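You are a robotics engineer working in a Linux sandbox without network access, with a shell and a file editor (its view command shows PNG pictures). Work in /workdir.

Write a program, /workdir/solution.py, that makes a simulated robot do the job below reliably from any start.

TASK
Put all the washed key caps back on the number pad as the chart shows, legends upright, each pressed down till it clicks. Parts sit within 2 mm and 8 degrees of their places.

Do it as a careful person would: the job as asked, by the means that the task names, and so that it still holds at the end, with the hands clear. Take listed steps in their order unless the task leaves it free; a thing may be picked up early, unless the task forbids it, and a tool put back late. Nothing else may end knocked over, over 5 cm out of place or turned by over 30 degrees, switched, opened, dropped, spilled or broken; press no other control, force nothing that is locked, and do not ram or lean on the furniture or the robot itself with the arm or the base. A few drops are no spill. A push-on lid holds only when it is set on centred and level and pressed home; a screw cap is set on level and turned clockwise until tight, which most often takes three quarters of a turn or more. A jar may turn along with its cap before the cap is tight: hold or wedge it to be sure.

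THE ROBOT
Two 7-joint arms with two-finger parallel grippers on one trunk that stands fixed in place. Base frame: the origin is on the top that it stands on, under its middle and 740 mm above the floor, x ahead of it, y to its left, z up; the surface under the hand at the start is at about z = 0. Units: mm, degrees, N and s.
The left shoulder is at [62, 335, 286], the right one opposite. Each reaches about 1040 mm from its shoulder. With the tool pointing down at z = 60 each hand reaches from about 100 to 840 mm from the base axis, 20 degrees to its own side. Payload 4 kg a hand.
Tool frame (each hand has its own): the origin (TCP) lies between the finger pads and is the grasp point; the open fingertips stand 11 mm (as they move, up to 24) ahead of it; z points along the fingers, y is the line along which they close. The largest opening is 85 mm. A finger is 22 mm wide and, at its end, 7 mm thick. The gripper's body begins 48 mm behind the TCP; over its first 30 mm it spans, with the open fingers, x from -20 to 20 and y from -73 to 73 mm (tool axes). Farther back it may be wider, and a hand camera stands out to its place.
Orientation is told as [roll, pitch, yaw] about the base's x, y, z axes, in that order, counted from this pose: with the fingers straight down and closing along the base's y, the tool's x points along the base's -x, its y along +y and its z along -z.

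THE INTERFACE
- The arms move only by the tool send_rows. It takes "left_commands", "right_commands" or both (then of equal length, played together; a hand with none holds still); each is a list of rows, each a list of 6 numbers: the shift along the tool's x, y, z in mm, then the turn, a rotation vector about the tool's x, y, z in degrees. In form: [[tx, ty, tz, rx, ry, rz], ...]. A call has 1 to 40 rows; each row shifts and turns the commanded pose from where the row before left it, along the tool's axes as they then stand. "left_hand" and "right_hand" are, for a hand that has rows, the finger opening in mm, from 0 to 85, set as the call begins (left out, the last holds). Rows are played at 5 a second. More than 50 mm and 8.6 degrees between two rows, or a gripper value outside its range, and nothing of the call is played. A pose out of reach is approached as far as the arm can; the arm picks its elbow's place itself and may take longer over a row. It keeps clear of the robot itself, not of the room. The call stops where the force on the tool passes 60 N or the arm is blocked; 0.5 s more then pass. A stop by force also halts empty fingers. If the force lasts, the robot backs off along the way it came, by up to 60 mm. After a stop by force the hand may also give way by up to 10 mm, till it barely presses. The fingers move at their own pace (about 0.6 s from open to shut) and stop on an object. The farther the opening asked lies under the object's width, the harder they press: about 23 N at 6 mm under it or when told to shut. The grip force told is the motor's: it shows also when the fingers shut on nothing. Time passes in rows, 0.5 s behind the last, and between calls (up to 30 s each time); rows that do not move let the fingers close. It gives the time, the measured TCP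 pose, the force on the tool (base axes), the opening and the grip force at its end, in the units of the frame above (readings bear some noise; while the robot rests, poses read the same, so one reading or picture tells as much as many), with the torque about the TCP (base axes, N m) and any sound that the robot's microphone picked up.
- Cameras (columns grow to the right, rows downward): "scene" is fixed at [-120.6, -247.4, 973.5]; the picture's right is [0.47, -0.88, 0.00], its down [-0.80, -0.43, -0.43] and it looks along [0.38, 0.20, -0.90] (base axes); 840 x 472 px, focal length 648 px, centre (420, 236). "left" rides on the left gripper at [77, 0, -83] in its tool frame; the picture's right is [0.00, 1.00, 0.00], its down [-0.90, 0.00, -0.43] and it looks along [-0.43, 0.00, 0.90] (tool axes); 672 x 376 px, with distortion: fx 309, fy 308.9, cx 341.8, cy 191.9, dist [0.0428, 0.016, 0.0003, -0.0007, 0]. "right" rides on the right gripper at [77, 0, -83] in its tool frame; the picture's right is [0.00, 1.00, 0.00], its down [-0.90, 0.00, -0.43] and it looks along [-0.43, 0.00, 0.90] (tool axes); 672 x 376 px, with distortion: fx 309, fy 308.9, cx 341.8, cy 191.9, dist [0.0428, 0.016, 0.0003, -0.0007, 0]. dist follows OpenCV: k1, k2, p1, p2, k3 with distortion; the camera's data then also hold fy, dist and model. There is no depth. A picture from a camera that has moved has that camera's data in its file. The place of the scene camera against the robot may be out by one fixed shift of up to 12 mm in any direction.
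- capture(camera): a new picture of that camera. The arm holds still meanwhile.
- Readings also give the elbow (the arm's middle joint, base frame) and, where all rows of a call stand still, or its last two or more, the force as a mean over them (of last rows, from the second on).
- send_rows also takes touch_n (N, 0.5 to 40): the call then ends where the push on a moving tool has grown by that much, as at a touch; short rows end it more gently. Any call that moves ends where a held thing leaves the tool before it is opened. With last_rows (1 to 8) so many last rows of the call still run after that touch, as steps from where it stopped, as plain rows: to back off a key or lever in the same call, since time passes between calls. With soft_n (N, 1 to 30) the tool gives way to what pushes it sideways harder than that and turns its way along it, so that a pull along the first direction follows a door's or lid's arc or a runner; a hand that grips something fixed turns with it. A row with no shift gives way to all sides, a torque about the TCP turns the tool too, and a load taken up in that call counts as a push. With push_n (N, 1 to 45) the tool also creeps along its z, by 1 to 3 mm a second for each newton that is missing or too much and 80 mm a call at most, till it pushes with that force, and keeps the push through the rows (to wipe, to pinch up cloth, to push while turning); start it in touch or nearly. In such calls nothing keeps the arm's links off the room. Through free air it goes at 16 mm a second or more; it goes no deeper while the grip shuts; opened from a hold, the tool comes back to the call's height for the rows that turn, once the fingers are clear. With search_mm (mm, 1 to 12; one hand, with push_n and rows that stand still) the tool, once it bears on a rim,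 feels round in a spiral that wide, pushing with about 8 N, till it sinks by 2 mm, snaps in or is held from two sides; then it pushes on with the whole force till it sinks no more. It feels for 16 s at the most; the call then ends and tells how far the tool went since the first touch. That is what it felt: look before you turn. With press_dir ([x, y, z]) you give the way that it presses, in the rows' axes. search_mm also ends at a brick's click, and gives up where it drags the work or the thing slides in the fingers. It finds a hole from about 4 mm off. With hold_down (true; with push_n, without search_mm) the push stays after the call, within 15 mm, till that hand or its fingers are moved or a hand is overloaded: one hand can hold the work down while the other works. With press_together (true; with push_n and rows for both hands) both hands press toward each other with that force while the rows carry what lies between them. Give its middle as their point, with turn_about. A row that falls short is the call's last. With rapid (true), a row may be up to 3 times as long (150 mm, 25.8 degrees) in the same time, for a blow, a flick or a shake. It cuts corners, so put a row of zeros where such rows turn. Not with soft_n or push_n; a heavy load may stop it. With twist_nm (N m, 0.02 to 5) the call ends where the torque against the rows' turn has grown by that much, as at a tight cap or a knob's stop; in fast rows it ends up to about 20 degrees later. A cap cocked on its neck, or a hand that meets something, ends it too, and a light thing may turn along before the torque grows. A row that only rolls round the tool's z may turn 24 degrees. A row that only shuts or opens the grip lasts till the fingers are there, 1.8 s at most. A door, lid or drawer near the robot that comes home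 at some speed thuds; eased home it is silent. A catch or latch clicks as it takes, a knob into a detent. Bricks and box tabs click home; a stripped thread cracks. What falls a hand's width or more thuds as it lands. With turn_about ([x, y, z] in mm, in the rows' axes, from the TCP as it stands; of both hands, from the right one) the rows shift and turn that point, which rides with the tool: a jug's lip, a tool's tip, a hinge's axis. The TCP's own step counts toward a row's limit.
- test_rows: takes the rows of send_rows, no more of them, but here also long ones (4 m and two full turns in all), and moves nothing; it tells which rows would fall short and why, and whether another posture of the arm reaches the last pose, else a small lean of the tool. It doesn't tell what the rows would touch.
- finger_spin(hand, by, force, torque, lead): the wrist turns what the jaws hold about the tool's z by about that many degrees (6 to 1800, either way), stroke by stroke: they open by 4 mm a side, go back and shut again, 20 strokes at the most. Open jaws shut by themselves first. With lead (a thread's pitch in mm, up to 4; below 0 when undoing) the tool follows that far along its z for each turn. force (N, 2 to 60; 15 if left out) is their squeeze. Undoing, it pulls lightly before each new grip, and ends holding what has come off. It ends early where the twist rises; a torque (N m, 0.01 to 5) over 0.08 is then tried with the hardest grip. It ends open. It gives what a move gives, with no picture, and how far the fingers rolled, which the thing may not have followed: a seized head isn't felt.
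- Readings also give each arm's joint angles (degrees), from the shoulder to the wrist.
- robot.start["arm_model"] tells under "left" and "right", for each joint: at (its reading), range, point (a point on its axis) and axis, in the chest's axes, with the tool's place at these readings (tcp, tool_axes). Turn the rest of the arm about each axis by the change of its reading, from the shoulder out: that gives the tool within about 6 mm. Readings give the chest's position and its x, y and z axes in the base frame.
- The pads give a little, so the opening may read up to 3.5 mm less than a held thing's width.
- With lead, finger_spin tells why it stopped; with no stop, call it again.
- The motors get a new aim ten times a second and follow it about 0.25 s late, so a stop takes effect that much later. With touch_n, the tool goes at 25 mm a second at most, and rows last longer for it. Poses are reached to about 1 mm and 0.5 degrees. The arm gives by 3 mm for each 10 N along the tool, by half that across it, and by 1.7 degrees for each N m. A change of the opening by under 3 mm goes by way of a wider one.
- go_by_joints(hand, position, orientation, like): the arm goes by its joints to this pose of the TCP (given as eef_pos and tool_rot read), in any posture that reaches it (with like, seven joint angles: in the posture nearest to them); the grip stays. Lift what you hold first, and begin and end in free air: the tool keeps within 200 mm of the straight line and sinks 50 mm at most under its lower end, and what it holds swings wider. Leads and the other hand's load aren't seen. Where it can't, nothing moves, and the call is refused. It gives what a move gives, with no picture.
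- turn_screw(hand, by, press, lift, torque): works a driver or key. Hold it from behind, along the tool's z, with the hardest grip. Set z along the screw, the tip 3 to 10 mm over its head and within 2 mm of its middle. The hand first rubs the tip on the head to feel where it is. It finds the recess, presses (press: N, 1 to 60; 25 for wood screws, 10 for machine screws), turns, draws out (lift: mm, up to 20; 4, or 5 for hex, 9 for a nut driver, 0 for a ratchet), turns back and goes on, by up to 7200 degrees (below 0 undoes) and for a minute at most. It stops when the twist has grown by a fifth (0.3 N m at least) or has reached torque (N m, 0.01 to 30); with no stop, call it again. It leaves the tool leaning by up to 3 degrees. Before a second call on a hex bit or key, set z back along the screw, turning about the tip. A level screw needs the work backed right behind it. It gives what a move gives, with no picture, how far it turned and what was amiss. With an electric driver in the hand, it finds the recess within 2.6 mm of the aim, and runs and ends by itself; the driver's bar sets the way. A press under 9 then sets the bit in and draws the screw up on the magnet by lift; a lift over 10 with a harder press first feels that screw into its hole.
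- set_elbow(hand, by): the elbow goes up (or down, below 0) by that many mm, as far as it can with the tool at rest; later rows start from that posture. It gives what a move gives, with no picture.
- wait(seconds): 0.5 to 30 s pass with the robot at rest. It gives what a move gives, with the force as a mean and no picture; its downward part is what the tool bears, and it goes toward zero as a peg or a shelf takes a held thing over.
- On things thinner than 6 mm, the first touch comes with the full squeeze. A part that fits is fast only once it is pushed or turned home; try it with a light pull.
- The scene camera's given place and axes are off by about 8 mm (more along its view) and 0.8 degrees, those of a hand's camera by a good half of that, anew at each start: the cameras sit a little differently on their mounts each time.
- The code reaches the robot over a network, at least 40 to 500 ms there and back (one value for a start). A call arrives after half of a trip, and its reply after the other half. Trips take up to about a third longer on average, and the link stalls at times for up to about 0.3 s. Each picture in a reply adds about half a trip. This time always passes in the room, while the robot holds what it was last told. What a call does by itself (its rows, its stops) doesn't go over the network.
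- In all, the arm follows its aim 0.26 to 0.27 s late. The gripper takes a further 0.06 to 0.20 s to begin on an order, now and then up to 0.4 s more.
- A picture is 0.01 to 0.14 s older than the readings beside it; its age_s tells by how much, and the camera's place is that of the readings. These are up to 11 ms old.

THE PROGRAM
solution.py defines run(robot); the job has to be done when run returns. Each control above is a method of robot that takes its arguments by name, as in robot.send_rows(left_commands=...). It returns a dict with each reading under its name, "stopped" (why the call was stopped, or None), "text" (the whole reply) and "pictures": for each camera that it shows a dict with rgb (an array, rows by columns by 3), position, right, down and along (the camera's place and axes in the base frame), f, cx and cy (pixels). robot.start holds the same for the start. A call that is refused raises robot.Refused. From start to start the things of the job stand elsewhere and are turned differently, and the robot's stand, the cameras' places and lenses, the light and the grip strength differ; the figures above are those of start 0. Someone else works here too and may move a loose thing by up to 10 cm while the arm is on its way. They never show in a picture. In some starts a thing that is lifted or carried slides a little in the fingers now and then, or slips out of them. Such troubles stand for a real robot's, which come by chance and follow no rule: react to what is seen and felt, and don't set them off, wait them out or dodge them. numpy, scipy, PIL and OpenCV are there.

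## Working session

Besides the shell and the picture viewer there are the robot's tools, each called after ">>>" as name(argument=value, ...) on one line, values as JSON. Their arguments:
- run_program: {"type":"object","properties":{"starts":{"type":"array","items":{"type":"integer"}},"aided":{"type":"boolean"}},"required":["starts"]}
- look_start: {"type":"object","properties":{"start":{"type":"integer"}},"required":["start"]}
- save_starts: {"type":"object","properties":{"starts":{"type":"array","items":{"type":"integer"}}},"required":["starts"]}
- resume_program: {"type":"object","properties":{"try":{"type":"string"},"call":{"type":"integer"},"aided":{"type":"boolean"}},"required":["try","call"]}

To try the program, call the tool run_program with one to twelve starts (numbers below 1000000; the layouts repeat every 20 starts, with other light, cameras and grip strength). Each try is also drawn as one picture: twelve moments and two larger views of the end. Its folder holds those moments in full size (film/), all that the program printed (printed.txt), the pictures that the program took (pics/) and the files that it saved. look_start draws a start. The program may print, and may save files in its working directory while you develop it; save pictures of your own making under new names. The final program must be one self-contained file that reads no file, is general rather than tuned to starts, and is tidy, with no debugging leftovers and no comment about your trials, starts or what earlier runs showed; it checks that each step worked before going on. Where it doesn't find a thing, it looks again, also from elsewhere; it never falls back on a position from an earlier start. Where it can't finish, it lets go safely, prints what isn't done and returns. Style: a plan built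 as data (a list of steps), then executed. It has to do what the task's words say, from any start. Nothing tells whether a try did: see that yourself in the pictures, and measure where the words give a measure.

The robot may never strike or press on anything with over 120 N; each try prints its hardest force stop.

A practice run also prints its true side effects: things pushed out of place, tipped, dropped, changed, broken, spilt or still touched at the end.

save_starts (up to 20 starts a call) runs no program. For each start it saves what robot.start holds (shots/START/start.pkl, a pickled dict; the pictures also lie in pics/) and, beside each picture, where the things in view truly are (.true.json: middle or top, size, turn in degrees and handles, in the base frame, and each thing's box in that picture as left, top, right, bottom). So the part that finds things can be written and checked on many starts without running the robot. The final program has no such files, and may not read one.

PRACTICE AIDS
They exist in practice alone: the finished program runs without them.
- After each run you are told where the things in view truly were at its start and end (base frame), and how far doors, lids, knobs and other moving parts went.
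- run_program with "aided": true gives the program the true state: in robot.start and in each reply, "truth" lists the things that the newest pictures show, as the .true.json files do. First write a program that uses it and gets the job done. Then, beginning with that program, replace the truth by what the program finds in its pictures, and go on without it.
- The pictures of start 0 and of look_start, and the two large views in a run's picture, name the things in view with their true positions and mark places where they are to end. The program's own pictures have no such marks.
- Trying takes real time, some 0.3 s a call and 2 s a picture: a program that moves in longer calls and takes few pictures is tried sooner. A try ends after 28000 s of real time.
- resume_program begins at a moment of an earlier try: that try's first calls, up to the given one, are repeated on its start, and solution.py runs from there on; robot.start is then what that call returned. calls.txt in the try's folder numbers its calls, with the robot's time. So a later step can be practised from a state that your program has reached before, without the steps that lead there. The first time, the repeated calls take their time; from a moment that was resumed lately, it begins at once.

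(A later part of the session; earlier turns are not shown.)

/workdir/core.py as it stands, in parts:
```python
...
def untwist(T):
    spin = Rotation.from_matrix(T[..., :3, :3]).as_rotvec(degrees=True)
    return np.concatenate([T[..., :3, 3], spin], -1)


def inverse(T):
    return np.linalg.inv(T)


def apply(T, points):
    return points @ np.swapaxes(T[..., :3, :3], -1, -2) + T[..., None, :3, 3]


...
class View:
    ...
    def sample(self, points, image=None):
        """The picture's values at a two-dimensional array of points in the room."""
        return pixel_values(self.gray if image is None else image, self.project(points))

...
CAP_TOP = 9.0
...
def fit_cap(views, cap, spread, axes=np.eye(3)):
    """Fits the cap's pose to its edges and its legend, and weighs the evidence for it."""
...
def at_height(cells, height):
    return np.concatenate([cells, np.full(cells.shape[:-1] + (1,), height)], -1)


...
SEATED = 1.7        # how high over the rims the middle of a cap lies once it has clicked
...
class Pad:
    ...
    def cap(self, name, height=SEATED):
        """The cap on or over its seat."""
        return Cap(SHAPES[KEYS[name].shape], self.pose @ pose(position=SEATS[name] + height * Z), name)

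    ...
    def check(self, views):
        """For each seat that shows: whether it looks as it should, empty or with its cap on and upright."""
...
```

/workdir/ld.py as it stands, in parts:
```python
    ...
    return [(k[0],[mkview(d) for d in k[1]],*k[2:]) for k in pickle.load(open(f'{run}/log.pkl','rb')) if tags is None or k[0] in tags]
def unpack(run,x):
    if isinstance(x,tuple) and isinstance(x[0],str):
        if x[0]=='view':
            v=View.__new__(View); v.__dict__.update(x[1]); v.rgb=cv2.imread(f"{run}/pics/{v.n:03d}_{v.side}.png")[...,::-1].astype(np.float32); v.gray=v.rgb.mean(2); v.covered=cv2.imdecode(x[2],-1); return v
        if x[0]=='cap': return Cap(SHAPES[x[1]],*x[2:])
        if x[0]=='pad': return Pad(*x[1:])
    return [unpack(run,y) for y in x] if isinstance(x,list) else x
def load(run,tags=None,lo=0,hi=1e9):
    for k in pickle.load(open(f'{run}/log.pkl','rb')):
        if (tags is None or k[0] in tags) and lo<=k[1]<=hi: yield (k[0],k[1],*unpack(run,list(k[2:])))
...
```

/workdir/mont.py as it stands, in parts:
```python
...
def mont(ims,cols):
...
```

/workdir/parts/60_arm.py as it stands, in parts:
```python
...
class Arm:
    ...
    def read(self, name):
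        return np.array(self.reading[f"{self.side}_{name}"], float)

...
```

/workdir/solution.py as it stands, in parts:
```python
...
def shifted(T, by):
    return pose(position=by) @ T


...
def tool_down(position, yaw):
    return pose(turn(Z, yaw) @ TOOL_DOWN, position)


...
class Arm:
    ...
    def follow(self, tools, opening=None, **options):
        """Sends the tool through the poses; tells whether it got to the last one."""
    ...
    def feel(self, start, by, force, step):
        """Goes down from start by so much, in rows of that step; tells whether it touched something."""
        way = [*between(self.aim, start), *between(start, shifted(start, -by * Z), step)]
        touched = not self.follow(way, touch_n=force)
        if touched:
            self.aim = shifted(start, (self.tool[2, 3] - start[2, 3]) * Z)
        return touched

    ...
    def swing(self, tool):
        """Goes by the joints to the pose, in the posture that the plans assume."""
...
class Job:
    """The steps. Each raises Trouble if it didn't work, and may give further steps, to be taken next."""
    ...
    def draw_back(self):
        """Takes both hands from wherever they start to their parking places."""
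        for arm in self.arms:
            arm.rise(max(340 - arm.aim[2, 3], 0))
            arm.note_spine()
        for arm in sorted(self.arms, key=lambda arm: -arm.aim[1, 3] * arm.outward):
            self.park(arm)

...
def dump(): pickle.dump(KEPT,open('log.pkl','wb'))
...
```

```bash
cd /workdir && cat parts/40_cap.py
```

```text
# ---------------------------------------------------------------- the caps

CAP_TOP = 9.0
SKIRT = -1.0        # the height of the body's lower face in the cap's frame
SKIRT_HALF, TOP_HALF, STEM_HALF = 9.0, 7.8, 3.5
ROUNDING = 0.2      # edges show this far inside their faces' planes
LEGEND_SCALE = 3


class Solid:
    """A block with a rectangular top and bottom."""

    def __init__(self, low_half, high_half, low, high):
        signs = np.array([(1, -1), (1, 1), (-1, 1), (-1, -1)])
        self.corners = np.vstack([np.column_stack([signs * low_half, [low] * 4]),
                                  np.column_stack([signs * high_half, [high] * 4])])
        self.faces = np.array([[i, (i + 1) % 4, (i + 1) % 4 + 4, i + 4] for i in range(4)]
                              + [[4, 5, 6, 7], [3, 2, 1, 0]])
        a, b, c, _ = self.corners[self.faces.T]
        self.normals = unit(np.cross(b - a, c - b))
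        self.offsets = np.sum(self.normals * a, 1)

    def distance(self, points):
        return (points @ self.normals.T - self.offsets).max(-1)

    def hides(self, points, eyes):
        """For each eye and point, whether the block lies between them."""
        start = points @ self.normals.T - self.offsets + 2 * ROUNDING
        rate = (eyes[..., None, :] - points) @ self.normals.T
        at = -start / np.where(np.abs(rate) < 1e-9, 1e-9, rate)
        return np.where(rate < 0, at, 0).max(-1) < np.where(rate < 0, 1, at).min(-1)

    def edges(self, spacing, faces):
        """Points along the edges of some faces, with each edge's direction and both its normals."""
        for i, j in itertools.combinations(range(6), 2):
            ends = np.intersect1d(self.faces[i], self.faces[j])
            if len(ends) == 2 and i in faces and j in faces:
                a, b = self.corners[ends]
                length = np.linalg.norm(b - a)
                count = round((length - 2) / spacing)
                for step in 1 + (np.arange(count) + 0.5) * (length - 2) / count:
                    yield a + step * unit(b - a), unit(b - a), self.normals[i], self.normals[j]


class Shape:
    """A cap's body and stem."""

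    def __init__(self, name, extra):
        self.name = name
        self.half, self.top_half = SKIRT_HALF + np.array(extra), TOP_HALF + np.array(extra)
        self.body = Solid(self.half, self.top_half, SKIRT, CAP_TOP)
        self.stem = Solid([STEM_HALF] * 2, [STEM_HALF] * 2, -CAP_TOP, SKIRT)
        self.corners = np.vstack([self.body.corners, self.stem.corners[:4]])
        edges = [*self.body.edges(2.2, range(6)), *self.stem.edges(2.2, (0, 1, 2, 3, 5))]
        self.points, self.along, self.left, self.right = map(np.array, zip(*edges))
        self.points -= ROUNDING * (self.left + self.right)
        self.symmetry = 2 if any(extra) else 4
        x, y = (np.arange(-n, n + 1) / LEGEND_SCALE for n in np.floor((self.top_half - 0.6) * LEGEND_SCALE))
        self.face = np.stack([*np.meshgrid(x, -y), np.full((len(y), len(x)), CAP_TOP)], -1)

    def visible(self, eyes):
        """Which edge points show from eyes in the cap's frame."""
        sight = unit(eyes[..., None, :] - self.points)
        facing = np.maximum(np.sum(sight * self.left, -1), np.sum(sight * self.right, -1)) > 0.12
        return facing & ~self.body.hides(self.points, eyes) & ~self.stem.hides(self.points, eyes)

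    @cached_property
    def rests(self):
        """The turns in which it can lie on a level surface, all but for their yaw.

        It stands on its stem, lies on its top, and for each side leans on the skirt or lies on that side.
        """
        on_side = 90 + np.degrees(np.arctan2(SKIRT_HALF - TOP_HALF, CAP_TOP - SKIRT))
        out = [np.eye(3), turn(X, 180)]
        for axis, half in zip((Y, X, -Y, -X), np.tile(self.half, 2)):
            on_skirt = np.degrees(np.arctan2(SKIRT + CAP_TOP - 0.4, half - STEM_HALF + 0.3))
            out += [turn(axis, on_skirt), turn(axis, on_side)]
        return np.array(out)

    def resting_turns(self, step=6):
        """Its resting turns at every yaw that makes a difference."""
        return np.concatenate([turn(Z, np.arange(0, 360 / (self.symmetry if i < 2 else 1), step)) @ rest
                               for i, rest in enumerate(self.rests[:2 + 8 // self.symmetry])])

    def any_turns(self, step=15):
        """All its turns that look different, about so many degrees apart."""
        out = []
        for tilt in range(0, 181, step):
            count = max(round(360 / self.symmetry / step * np.sin(np.radians(tilt))), 1)
            for spin in np.arange(count) * 360 / self.symmetry / count:
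                out.append(turn(Z, np.arange(0, 360, step)) @ turn(X, tilt) @ turn(Z, spin))
        return np.concatenate(out)

    def height(self, rotations):
        """How high its middle lies over the surface that it rests on."""
        return -(rotations[..., 2, :] @ self.corners.T).min(-1)


SHAPES = {name: Shape(name, extra) for name, extra in
          (("square", (0, 0)), ("wide", (PITCH / 2, 0)), ("tall", (0, PITCH / 2)))}


@dataclass(eq=False)
class Cap:
    """A cap as it was seen. Its name, and with it the way its legend points, may be unknown."""
    shape: Shape
    pose: np.ndarray
    name: str = None
    match: float = 0.0      # how well the legend matches
    share: float = 0.0      # how much of its edges the pictures bear out
    score: float = 0.0      # all the evidence, to compare guesses

    @property
    def centre(self):
        return self.pose[:3, 3]

    @property
    def sure(self):
        return (self.name is not None and self.share > 0.3) or (self.score > 7 and self.share > 0.5)

    def corners(self, grown=1.0):
        return apply(self.pose, self.shape.corners * grown)

    def box(self):
        return Box(self.pose, np.array([*self.shape.half, CAP_TOP]))

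    def moved(self, by):
        return replace(self, pose=by @ self.pose)


def edge_pixels(view, shape, placed):
    """For poses of a cap: its edge points' pixels, direction numbers and lengths as seen."""
    points = apply(placed, shape.points)
    pixels = view.project(points)
    step = view.project(apply(placed, shape.points + shape.along)) - pixels
    direction = np.rint(np.arctan2(step[..., 0], -step[..., 1]) / np.pi * DIRECTIONS).astype(int) % DIRECTIONS
    shows = shape.visible(apply(inverse(placed), view.eye[None])[..., 0, :]) & view.clear(pixels)
    return pixels, direction, shows * np.minimum(np.linalg.norm(step, axis=-1) / view.scale(points), 1)


def search_cap(views, shape, rotations, places, resting=True):
    """For each turn, its best score and pose; resting places lie under the cap, others in its middle."""
    lifts = np.outer(shape.height(rotations) * resting, Z)
    middle = places.mean(0) + lifts
    total = np.zeros((len(rotations), len(places)), np.float32)
    for view in views:
        pixels, direction, length = edge_pixels(view, shape, pose(rotations, middle))
        shifts = view.project(places + lifts.mean(0)) - view.project(middle.mean(0))
        reach = int(np.abs(shifts).max()) + 2
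        if reach > 150 or not length.any():
            continue
        low = np.floor(pixels[length > 0].min(0)).astype(int) - reach
        size = (np.ceil(pixels[length > 0].max(0)).astype(int) + reach + 4 - low) // 2 * 2
        cut = np.float32([[1, 0, -low[0]], [0, 1, -low[1]]])
        maps = np.array([cv2.GaussianBlur(np.float32(cv2.warpAffine(plane, cut, size)) / 255 - 0.2, None,
                                          0.55 * view.scale(middle[0])) for plane in view.edges])
        halves = np.array([[maps[:, i::2, j::2] for j in (0, 1)] for i in (0, 1)])
        windows = np.lib.stride_tricks.sliding_window_view(halves, (reach + 1,) * 2, (3, 4))
        corner, odd = np.divmod(np.rint(pixels).astype(int) - low - reach, 2)
        for i, shown in enumerate(length > 0):
            stack = windows[(*odd[i, shown].T[::-1], direction[i, shown], *corner[i, shown].T[::-1])]
            scores = np.tensordot(np.float32(length[i, shown]), stack, 1)
            total[i] += pixel_values(scores, (shifts[None] + reach) / 2)[0]
    return total.max(1) / len(views), pose(rotations, places[total.argmax(1)] + lifts)


def edge_marks(view, shape, placed, reach):
    """Measures a cap's edges within reach (mm) of where the pose puts them."""
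    shows = shape.visible(apply(inverse(placed), view.eye[None])[0])
    reach = np.clip(round(reach * view.scale(placed[:3, 3]) * 4) / 4, 1.25, 10)
    outward, along = (part @ placed[:3, :3].T for part in (shape.left + shape.right, shape.along))
    pixels, normals, steps, fall = edge_profiles(view, view.rgb, apply(placed, shape.points), outward, along, reach)
    change = np.sqrt(np.mean(fall ** 2, -1)) / (pixel_values(view.gray, pixels[:, None]) + 25)
    offset, strength = peak_offsets(steps, change * np.exp(-0.3 * (steps / reach) ** 2))
    weights = shows * view.clear(pixels) * strength / (strength + 0.04)
    return Marks(view, shape.points, pixels + offset[:, None] * normals, normals, weights)


# ---------------------------------------------------------------- the legends

@cache
def legends():
    """For each cap, where its top is lighter (above 0) or darker than its ground."""
    ink = np.frombuffer(zlib.decompress(base64.b64decode(LEGEND_INK)), np.uint8).astype(np.float32) / 7
    out = {}
    for name, key in KEYS.items():
        rows, columns, _ = SHAPES[key.shape].face.shape
        out[name] = ink[:rows * columns].reshape(rows, columns) * (1 if key.colour == "blue" else -1)
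        ink = ink[rows * columns:]
    return out


def strokes(image):
    """What is left of a picture of a cap's top when broad shadows are taken out."""
    return image - cv2.GaussianBlur(image, None, 1.3 * LEGEND_SCALE, borderType=cv2.BORDER_REFLECT)


def top_face(view, shape, placed):
    """A cap's top as the picture shows it, its blur along x and y, and how squarely it is seen."""
    points = apply(placed, shape.face.reshape(-1, 3)).reshape(shape.face.shape)
    pixels = view.project(points)
    stretch = np.array([np.linalg.norm(np.diff(pixels, axis=k), axis=-1).mean() for k in (1, 0)])
    blur = np.sqrt(np.clip((0.75 / (stretch + 1e-6)) ** 2 - 1.1, 0.1, 50))
    facing = unit(view.eye - points.mean((0, 1))) @ placed[:3, 2]
    return pixel_values(view.gray, pixels), blur, max(facing - 0.3, 0) * (view.clear(pixels).mean() > 0.85)


def legend_matches(views, cap, options):
    """How well the cap's top matches each legend and quarter turn; also how well it shows."""
    total, shown = np.zeros(len(options)), 0.0
    for view in views:
        face, blur, weight = top_face(view, cap.shape, cap.pose)
        if weight > 0:
            shown += weight
            face = np.pad(strokes(np.log(np.maximum(face[2:-2, 2:-2], 0) + 10)), 4)
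            for i, (name, quarter) in enumerate(options):
                ink = cv2.GaussianBlur(np.rot90(legends()[name], quarter).copy(), None, blur[0], sigmaY=blur[1])
                ink = np.pad(strokes(ink[2:-2, 2:-2]), 2)
                total[i] += weight * cv2.matchTemplate(face, ink, cv2.TM_CCOEFF_NORMED).max()
    return total / max(shown, 1e-6), shown


def read_legend(views, cap):
    """The cap with its name and its true turn, if its legend is plain; also how well its top shows."""
    options = [(name, quarter) for name in KEYS for quarter in range(4)
               if np.rot90(legends()[name], quarter).shape == cap.shape.face.shape[:2]]
    matches, shown = legend_matches(views, cap, options)
    second, match = np.sort(matches)[-2:]
    if match < 0.7 or match - second < 0.25 * (1 - match) + 0.01 or shown < 0.15:
        return replace(cap, name=None, match=match), shown
    name, quarter = options[matches.argmax()]
    return Cap(SHAPES[KEYS[name].shape], cap.pose @ pose(turn(Z, 90 * quarter)), name, match), shown


def legend_marks(view, name, placed):
    """Measures where the strokes of a legend lie, from the shades along them."""
    shape = SHAPES[KEYS[name].shape]
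    _, blur, weight = top_face(view, shape, placed)
    ink = cv2.GaussianBlur(legends()[name], None, blur[0], sigmaY=blur[1])
    near = cv2.dilate(np.abs(ink), np.ones((3, 3))) > 0.15
    near[[0, 1, -2, -1]] = near[:, [0, 1, -2, -1]] = False
    local, ink = shape.face[near], ink[near]
    pixels = view.project(apply(placed, local))
    shade, *around = pixel_values(view.gray, pixels + np.array([(0, 0), *np.eye(2), *-np.eye(2)])[:, None] / 2)
    slope = np.subtract(around[:2], around[2:]).T
    light = np.column_stack([np.ones(len(ink)), local[:, :2], local[:, :2] ** 2])
    terms = np.hstack([light, ink[:, None] * light[:, :3]])
    expected, blank = (part @ np.linalg.lstsq(part, shade, rcond=None)[0] for part in (terms, light))
    size = np.linalg.norm(slope, axis=1) + 1e-3
    offset = np.clip((expected - shade) / size, -2, 2)
    likeness = np.std(expected - blank) / (np.std(shade - blank) + 1e-3)
    weights = 30 * weight * (likeness > 0.5) * view.clear(pixels) * size ** 2 / np.sum(size ** 2)
    return Marks(view, local, pixels + offset[:, None] * unit(slope), unit(slope), weights)


def fit_cap(views, cap, spread, axes=np.eye(3)):
    """Fits the cap's pose to its edges and its legend, and weighs the evidence for it."""
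    def measure(placed, reach):
        marks = [edge_marks(view, cap.shape, placed, reach) for view in views]
        return marks + [legend_marks(view, cap.name, placed) for view in views if cap.name]

    start = cap.pose
    placed = align(measure, start, near_pose(start, spread, axes), (1.5, 1.0, 0.6, 0.4))
    cap, shown = read_legend(views, replace(cap, pose=placed))
    if cap.name:
        prior = near_pose(start @ inverse(placed) @ cap.pose, spread, axes)
        cap.pose = align(measure, cap.pose, prior, (0.6, 0.4))
    found = whole = 1e-6
    for view in views:
        pixels, direction, length = edge_pixels(view, cap.shape, cap.pose)
        column, row = np.rint(pixels[length > 0]).astype(int).T
        found += length[length > 0] @ view.edges[direction[length > 0], row, column] / 255
        whole += length.sum()
    cap.share = found / (whole + 1e-3)
    cap.score = (found - 0.3 * whole) / len(views) + 30 * (cap.match - 0.65) * min(2 * shown / len(views), 1)
    return cap


def distinct(shape, scores, poses, count):
    """The best few poses that differ clearly from each other."""
    chosen = []
    for placed in poses[np.argsort(-scores)[:150]]:
        corners = apply(placed, shape.corners)
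        if all(np.linalg.norm(corners[:, None] - other, axis=-1).min(1).max() > 4 for _, other in chosen):
            chosen.append((placed, corners))
    return [placed for placed, _ in chosen[:count]]


def cap_guesses(views, place, surfaces):
    """Caps that may explain the pictures, resting near the place on surfaces at the given heights."""
    found = []
    for shape, radius in ((SHAPES["square"], 13), (SHAPES["wide"], 20)):
        span = np.arange(-radius, radius + 0.1)
        places = grid(span + place[0], span + place[1], surfaces)
        scores, poses = search_cap(views, shape, shape.resting_turns(), places)
        found += [fit_cap(views, Cap(shape, placed), (3, 3, 2, 3, 3, 10)) for placed in distinct(shape, scores, poses, 3)]
    return found


def leaning_guesses(views, place, shapes):
    """Caps that may explain the pictures, near the place and at any slant."""
    found, span = [], np.arange(-12, 12.1, 1.5)
    for shape in shapes:
        places = grid(span, span, span[3:-3]) + place
        scores, poses = search_cap(views, shape, shape.any_turns(), places, resting=False)
        found += [fit_cap(views, Cap(shape, placed), (3, 3, 3, 15, 15, 15)) for placed in distinct(shape, scores, poses, 8)]
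    return found


def settled(cap, surfaces):
    """The cap exactly at rest on one of the surfaces, if that is about how it was seen."""
    ups = cap.shape.rests[:, 2] @ cap.pose[:3, :3].T
    up = ups[ups[:, 2].argmax()]
    level = replace(cap, pose=turned_towards(cap.pose, up, Z, cap.centre))
    gaps = np.subtract(surfaces, level.corners()[:, 2].min())
    gap = gaps[np.abs(gaps).argmin()]
    return level.moved(pose(position=gap * Z)) if angle_between(up, Z) < 3 and abs(gap) < 1.8 else cap


def find_again(view, cap):
    """The cap where one more picture shows it, if it still lies about as it did."""
    span = np.arange(-6, 6.1, 0.5)
    rotations = turn(Z, np.arange(-12, 13, 3)) @ cap.pose[:3, :3]
    scores, poses = search_cap([view], cap.shape, rotations, grid(span, span, (0,)) + cap.centre, resting=False)
    fits = [fit_cap([view], replace(cap, pose=placed), (3, 3, 0.15, 0.5, 0.5, 5)) for placed in (cap.pose, poses[scores.argmax()])]
    return same_cap(max(fits, key=lambda fit: fit.score), cap)


def find_in_hand(view, tool, cap):
    """A held cap where its own hand's camera shows it. It may have slid or turned between the fingers."""
    axes = tool[:3, :3]
    firm = fit_cap([view], cap, (1.5, 0.3, 0.7, 1.5, 2, 1), axes)
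    places = cap.centre + grid(np.arange(-9, 9.1, 0.75), (0,), np.arange(-4, 6.1)) @ axes.T
    rotations = turn(axes[:, 1], np.arange(-32, 33, 4)) @ cap.pose[:3, :3]
    scores, poses = search_cap([view], cap.shape, rotations, places, resting=False)
    slid = [fit_cap([view], replace(cap, pose=placed), (3, 0.3, 3, 2, 6, 1.5), axes)
            for placed in [cap.pose, *distinct(cap.shape, scores, poses, 2)]]
    return same_cap(max([firm, *slid], key=lambda fit: fit.score + 2 * (fit is firm)), cap)


def same_cap(seen, known):
    """The cap as it is seen now, provided that it is the known one."""
    if seen.name and known.name and (seen.name != known.name or turn_between(seen.pose, known.pose) > 45):
        raise Trouble(f"the cap taken for {known.name} now reads {seen.name}")
    if seen.share < (0.3 if seen.name else 0.45):
        raise Trouble("the cap isn't where it was")
    if seen.name and not known.name:
        quarters = seen.pose @ pose(turn(Z, np.arange(0, 360, 90)))
        return replace(known, pose=quarters[turn_between(known.pose, quarters).argmin()])
    return replace(known, pose=seen.pose)
```

```bash
cd /workdir && cat mont.py; python -c "
import cv2,numpy as np
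r='runs/011_start42/pics/'
ims=[cv2.imread(r+f) for f in ('447_right.png','457_right.png','597_right.png','600_right.png')]
cv2.imwrite('v/a.png',np.vstack([np.hstack(ims[:2]),np.hstack(ims[2:])]))"
```

```text
import cv2,sys,numpy as np
def mont(ims,cols):
    h=max(i.shape[0] for i in ims); w=max(i.shape[1] for i in ims)
    rows=(len(ims)+cols-1)//cols
    out=np.zeros((rows*h,cols*w,3),np.uint8)
    for k,i in enumerate(ims):
        if i.ndim==2: i=cv2.cvtColor(i,cv2.COLOR_GRAY2BGR)
        out[k//cols*h:k//cols*h+i.shape[0],k%cols*w:k%cols*w+i.shape[1]]=i
    return out[ WARN:0@0.055] global loadsave.cpp:275 findDecoder imread_('runs/011_start42/pics/597_right.png'): can't open/read file: check file path/integrity
[ WARN:0@0.056] global loadsave.cpp:275 findDecoder imread_('runs/011_start42/pics/600_right.png'): can't open/read file: check file path/integrity
Traceback (most recent call last):
  File "<string>", line 5, in <module>
    cv2.imwrite('v/a.png',np.vstack([np.hstack(ims[:2]),np.hstack(ims[2:])]))
                          ~~~~~~~~~^^^^^^^^^^^^^^^^^^^^^^^^^^^^^^^^^^^^^^^^^
ValueError: all the input arrays must have same number of dimensions, but the array at index 0 has 3 dimension(s) and the array at index 1 has 2 dimension(s)
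```

View /workdir/v/a.png

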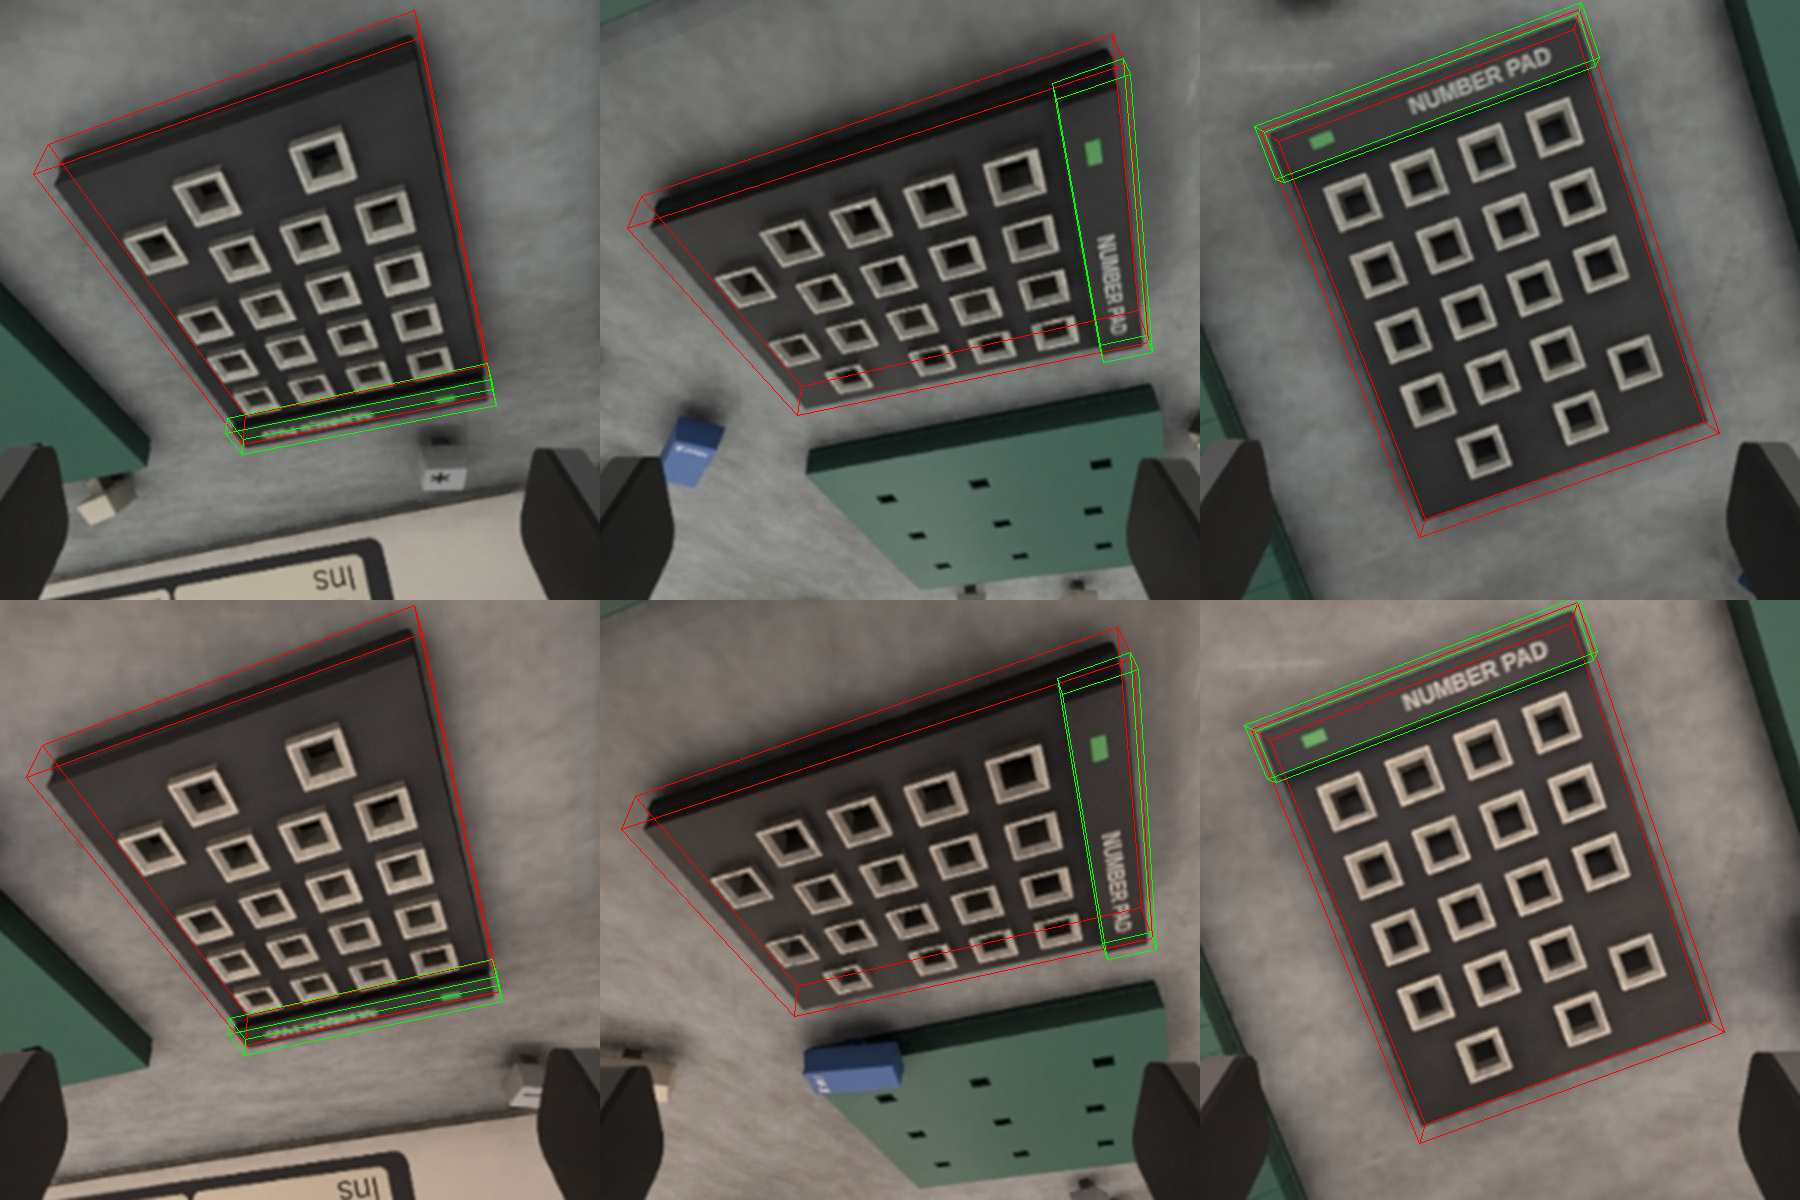

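```bash
cd /workdir && ls runs/011_start42/pics/*.png | wc -l; grep -c capture runs/011_start42/calls.txt;  ls runs/011_start42/pics/*.png | tail -70 | xargs -n1 basename | tr '\n' ' '; grep -n -E '^(59[5-9]|600) ' runs/011_start42/calls.txt; du -sh runs/011_start42/*
```

```text
240
237
677_right.png 678_scene.png 680_right.png 689_right.png 691_right.png 694_right.png 700_right.png 710_right.png 714_right.png 717_right.png 720_right.png 723_right.png 725_right.png 727_right.png 732_left.png 738_left.png 748_left.png 753_left.png 756_left.png 759_left.png 771_left.png 773_left.png 776_left.png 782_left.png 792_left.png 796_left.png 798_left.png 801_left.png 807_left.png 817_left.png 820_right.png 822_right.png 824_right.png 826_right.png 828_right.png 830_right.png 832_right.png 834_right.png 838_right.png 841_right.png 844_right.png 846_right.png 848_right.png 850_right.png 853_right.png 855_right.png 857_right.png 859_right.png 861_right.png 863_right.png 865_right.png 867_right.png 870_right.png 872_right.png 874_right.png 876_right.png 878_right.png 880_right.png 885_left.png 887_left.png 889_left.png 891_left.png 893_left.png 895_left.png 898_left.png 902_left.png 910_left.png 920_left.png 923_left.png 925_left.png 595:595 1479.1 s send_rows
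596:596 1482.6 s go_by_joints
597:597 1482.7 s capture
598:598 1486.0 s capture
599:599 1491.6 s go_by_joints
600:600 1491.8 s capture
20K	runs/011_start42/calls.txt
3.6M	runs/011_start42/film
1.6M	runs/011_start42/film.png
648K	runs/011_start42/log.pkl
108K	runs/011_start42/log.txt
76M	runs/011_start42/pics
4.0K	runs/011_start42/printed.txt
100K	runs/011_start42/solution.py
```

```bash
cd /workdir && python - <<'E'
s=open('ld.py').read()
s=s.replace("def unpack(run,x):","""import functools
@functools.cache
def picmap(run):
    caps=[int(l.split()[0]) for l in open(f'{run}/calls.txt') if 'capture' in l]
    files=sorted((f for f in glob.glob(f'{run}/pics/*.png') if not f.split('/')[-1].startswith('000')),key=lambda f:int(f.split('/')[-1].split('_')[0]))
    assert len(caps)==len(files),(len(caps),len(files))
    return dict(zip(caps,files))
def unpack(run,x):""").replace('cv2.imread(f"{run}/pics/{v.n:03d}_{v.side}.png")','cv2.imread(picmap(run)[v.n])')
open('ld.py','w').write(s)
E
python -c "
from ld import *
m=picmap('runs/011_start42')
ims=[cv2.imread(m[n]) for n in (447,457,597,600)]
cv2.imwrite('v/a.png',mont(ims,2))"
```

```text
(no output)
```

View /workdir/v/a.png

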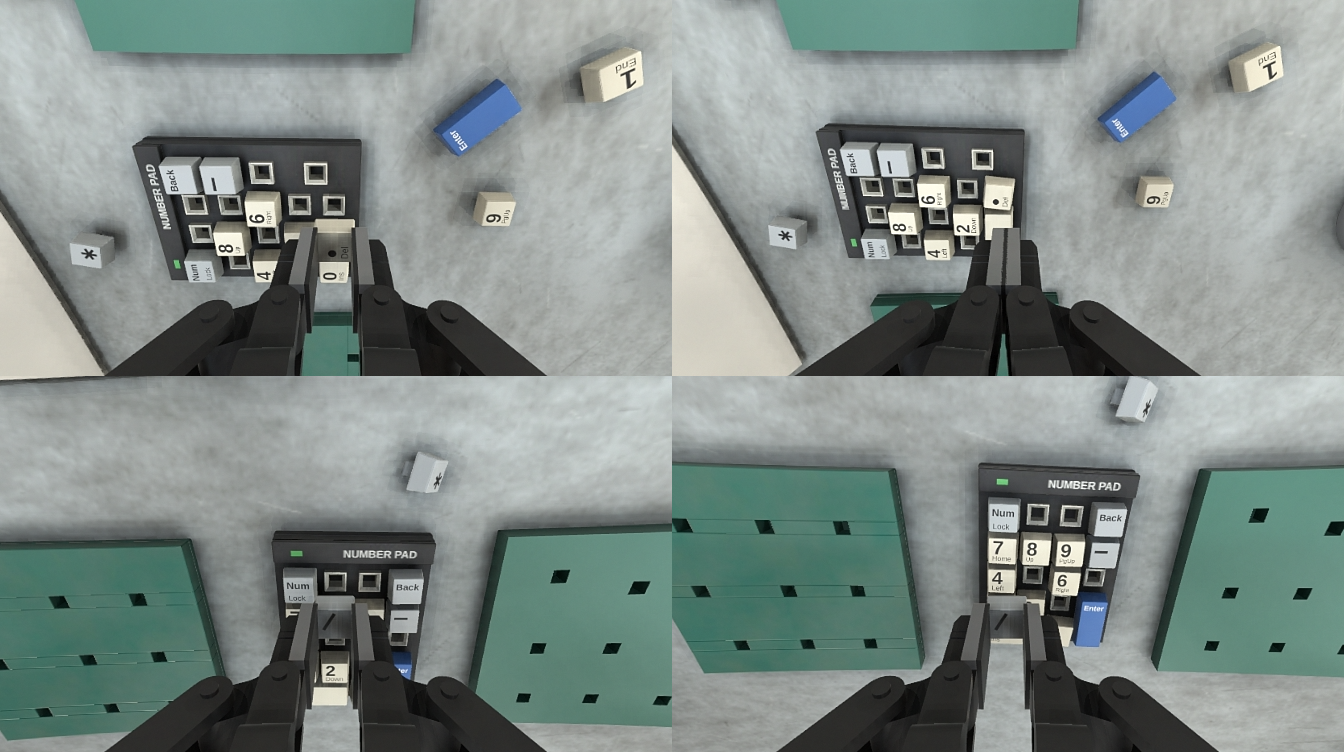

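```bash
cd /workdir && cat > t14.py <<'E'
from ld import *
np.set_printoptions(suppress=True,precision=1,linewidth=200)
ims=[]
for run in sys.argv[1:]:
    ks=[k for k in load(run,['track']) if k[4] and len(k[3].seated)>=15 and sum(k[3].check(k[2]).values())>=17][-2:]
    for k in ks:
        v,pad=k[2][0],k[3]; out=[]
        for n in pad.seated:
            c=fit_cap([v],pad.cap(n),(1,1,0.1,0.3,0.3,10)); d=untwist(inverse(pad.cap(n).pose)@c.pose)
            out.append(f'{n}:({d[0]:.1f},{d[1]:.1f},{d[5]:.1f})')
        print(run,k[1],' '.join(out))
        g=np.stack(np.meshgrid(np.arange(-45,45,1/6),np.arange(55,-55,-1/6)),-1); P=apply(pad.pose,at_height(g,SEATED+CAP_TOP).reshape(-1,3)).reshape(*g.shape[:2],3)
        ims.append(np.uint8(np.clip(v.sample(P,v.rgb),0,255))[...,::-1])
cv2.imwrite('v/a.png',mont(ims,4))
E
python t14.py runs/011_start42 runs/011_start40
```

```text
runs/011_start42 862 8:(0.1,0.1,1.4) 2:(0.1,0.0,0.5) Back:(0.1,-0.1,0.2) -:(0.0,0.1,-0.1) 4:(0.1,-0.0,0.6) 0:(0.2,0.2,0.0) Num Lock:(0.3,-0.2,1.4) 6:(-0.1,-0.1,-2.3) Del:(-0.0,0.1,-6.0) 9:(-0.0,0.0,1.1) Enter:(0.1,0.0,0.2) 1:(0.2,-0.0,0.8) 7:(0.2,0.2,0.9) /:(0.1,-0.1,-1.3) 3:(-0.0,-0.0,0.1) +:(-0.0,-0.0,0.5) 5:(0.1,0.0,0.4) *:(0.0,-0.0,1.3)
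runs/011_start42 864 8:(0.1,-0.0,0.8) 2:(0.0,-0.0,0.9) Back:(0.0,-0.1,-0.3) -:(-0.1,-0.0,0.9) 4:(0.1,0.1,2.7) 0:(0.1,-0.1,-0.6) Num Lock:(0.1,-0.0,1.0) 6:(-0.1,-0.0,-0.1) Del:(-0.1,-0.1,-4.9) 9:(-0.1,-0.0,0.4) Enter:(-0.2,-0.1,0.0) 1:(0.1,0.0,2.0) 7:(0.1,0.1,1.6) /:(0.2,-0.1,0.9) 3:(-0.0,-0.0,0.5) +:(-0.1,0.0,1.1) 5:(0.1,0.0,1.0) *:(-0.0,-0.1,-0.7)
runs/011_start40 748 Del:(0.0,0.1,-0.1) 6:(-0.0,-0.1,0.8) -:(-0.1,-0.0,-1.3) 8:(-0.1,-0.2,-0.2) 4:(-0.0,-0.1,0.6) Back:(-0.1,-0.1,-0.1) 7:(-0.0,-0.2,-0.2) 9:(-0.1,-0.1,-0.2) 5:(-0.1,-0.1,-0.2) 0:(-0.0,0.0,-0.8) 1:(0.0,-0.0,0.8) 2:(-0.1,-0.0,1.2) +:(-0.2,-0.1,0.6) Enter:(-0.0,0.1,0.4) *:(-0.0,-0.1,-0.6)
runs/011_start40 750 Del:(-0.1,0.2,0.2) 6:(-0.1,0.1,0.5) -:(-0.2,0.1,0.3) 8:(0.1,0.0,0.4) 4:(0.0,0.2,0.7) Back:(-0.1,-0.0,0.6) 7:(0.1,0.1,-0.3) 9:(-0.0,0.1,0.9) 5:(0.1,0.1,-0.2) 0:(0.0,0.2,-0.8) 1:(0.0,0.2,1.2) 2:(0.1,0.2,0.4) +:(-0.2,0.1,0.9) Enter:(-0.1,0.2,0.5) *:(-0.1,0.0,-0.2)
```

View /workdir/v/a.png

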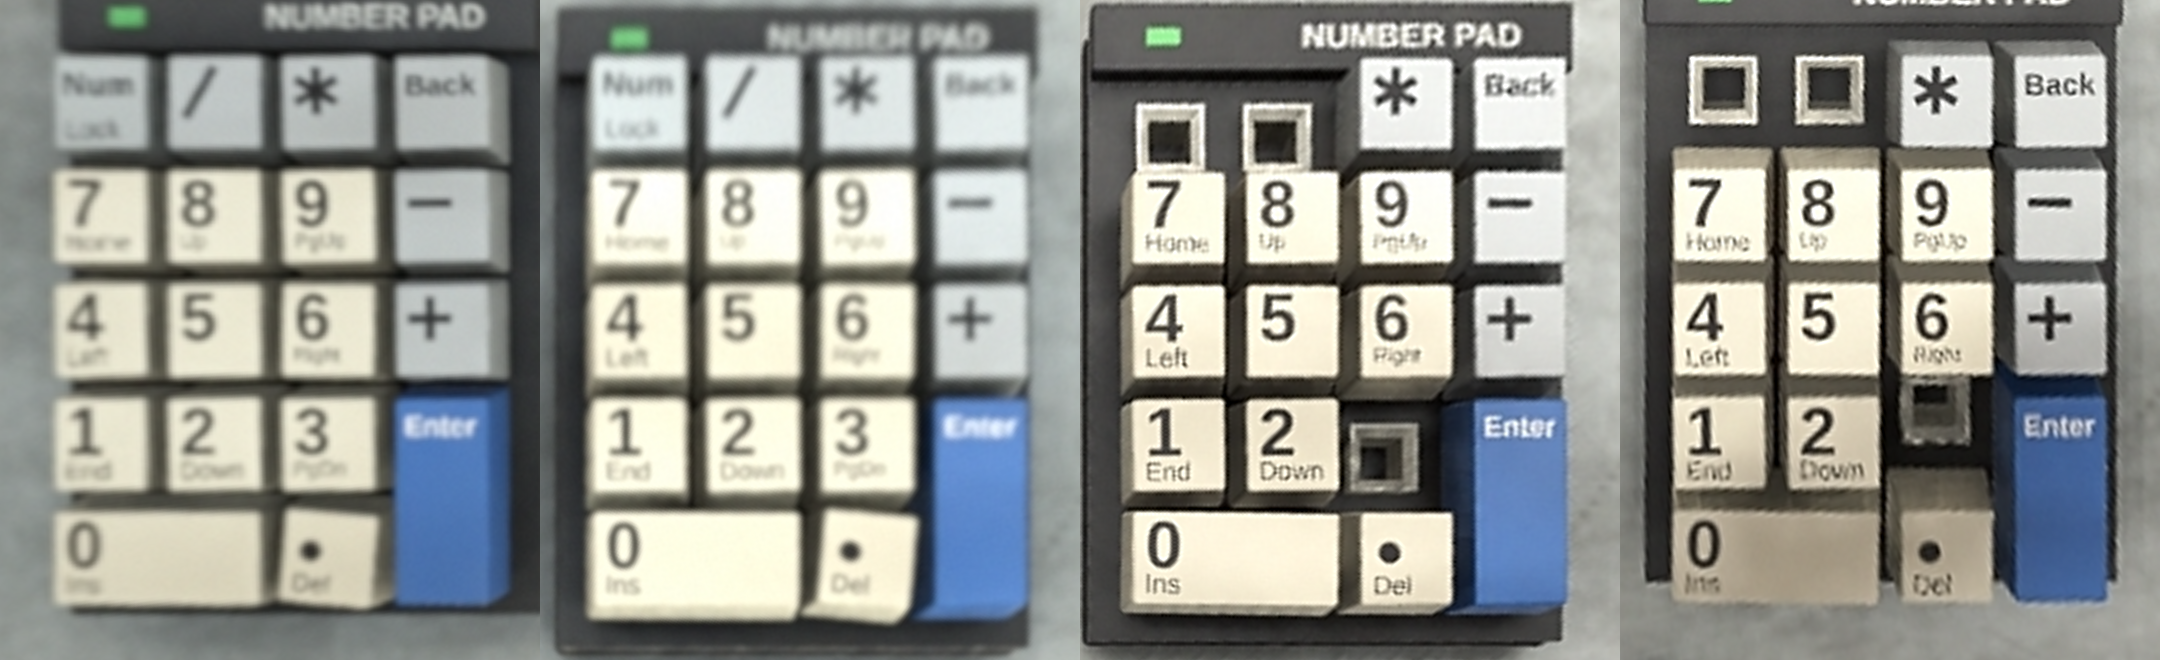

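```bash
cd /workdir && cat build.sh; ls mains; cat > mains/err.py <<'E'

import pickle
def run(robot):
    rng=np.random.default_rng(1); out=[]
    job=Job(robot); job.draw_back(); arm=job.arms[1]
    for k in range(22):
        goal=tool_down([rng.uniform(150,330),rng.uniform(-300,50),120],rng.uniform(-170,-10))
        arm.swing(shifted(goal,50*Z)); rec=[('swing',arm.aim.copy(),arm.tool)]
        arm.feel(arm.aim,40,3,5); rec.append(('a',arm.aim.copy(),arm.tool))
        arm.feel(arm.aim,6,3,2); rec.append(('b',arm.aim.copy(),arm.tool))
        arm.feel(arm.aim,4,3,1); rec.append(('c',arm.aim.copy(),arm.tool))
        arm.follow([arm.aim]*2); rec.append(('still',arm.aim.copy(),arm.tool))
        for i in range(3):
            e=(goal-arm.tool)[:3,3]
            arm.follow([shifted(arm.aim,e)]); rec.append(('fix',arm.aim.copy(),arm.tool))
        out.append((goal,rec))
    pickle.dump(out,open('err.pkl','wb'))
E
cat parts/*.py mains/err.py > solution.py
```

```text
#!/bin/bash
# usage: build.sh [final]
cd /workdir; cat parts/*.py mains/dev.py > core.py
if [ "$1" = final ]; then cat parts/*.py > solution.py; else cat core.py $1 > solution.py; fi; python3 -m py_compile solution.py && python3 -c "import core"; python3 -m pyflakes core.py 2>/dev/null
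collect.py
dev.py
exp1.py
kin.py
```

>>> run_program(starts=[0])

```text
start 0: the program ran to its end; ended at 309 s after 180 calls; force stops 0; side effects: none; picture: runs/012_start0/film.png
truly, at the start (base frame, mm): lock key cap middle [105.0, 36.0, 9.0], turned 56.0 degrees; slash key cap middle [110.0, -136.0, 9.0], turned -129.0 degrees; star key cap middle [277.0, -408.0, 9.0], turned -177.0 degrees; back key cap middle [221.0, -13.0, 14.0], turned -24.0 degrees; seven key cap middle [404.0, -17.0, 9.0], turned 42.0 degrees; eight key cap middle [145.0, 41.0, 9.0], turned 7.0 degrees; nine key cap middle [137.0, -31.0, 9.0], turned -173.0 degrees; minus key cap middle [450.0, 84.0, 9.0], turned 89.0 degrees; four key cap middle [164.0, 6.0, 9.0], turned 3.0 degrees; five key cap middle [179.0, -136.0, 9.0], turned -144.0 degrees; six key cap middle [487.0, 106.0, 9.0], turned 156.0 degrees; plus key cap middle [314.0, -374.0, 9.0], turned -134.0 degrees; one key cap middle [405.0, -220.0, 9.0], turned -105.0 degrees; two key cap middle [186.0, -276.0, 9.0], turned 20.0 degrees; three key cap middle [195.0, -81.0, 9.0], turned -169.0 degrees; enter key cap middle [363.0, -404.0, 9.0], turned 96.0 degrees
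truly, at the end (base frame, mm): lock key cap middle [105.0, 36.0, 9.0], turned 56.0 degrees; slash key cap middle [110.0, -136.0, 9.0], turned -129.0 degrees; star key cap middle [277.0, -408.0, 9.0], turned -177.0 degrees; back key cap middle [221.0, -13.0, 14.0], turned -24.0 degrees; seven key cap middle [404.0, -17.0, 9.0], turned 42.0 degrees; eight key cap middle [145.0, 41.0, 9.0], turned 7.0 degrees; nine key cap middle [137.0, -31.0, 9.0], turned -173.0 degrees; minus key cap middle [450.0, 84.0, 9.0], turned 89.0 degrees; four key cap middle [164.0, 6.0, 9.0], turned 3.0 degrees; five key cap middle [179.0, -136.0, 9.0], turned -144.0 degrees; six key cap middle [487.0, 106.0, 9.0], turned 156.0 degrees; one key cap middle [405.0, -220.0, 9.0], turned -105.0 degrees; two key cap middle [186.0, -276.0, 9.0], turned 20.0 degrees; three key cap middle [195.0, -81.0, 9.0], turned -169.0 degrees; enter key cap middle [363.0, -404.0, 9.0], turned 96.0 degrees; zero key cap middle [409.0, -161.0, 9.0], turned 13.0 degrees
```

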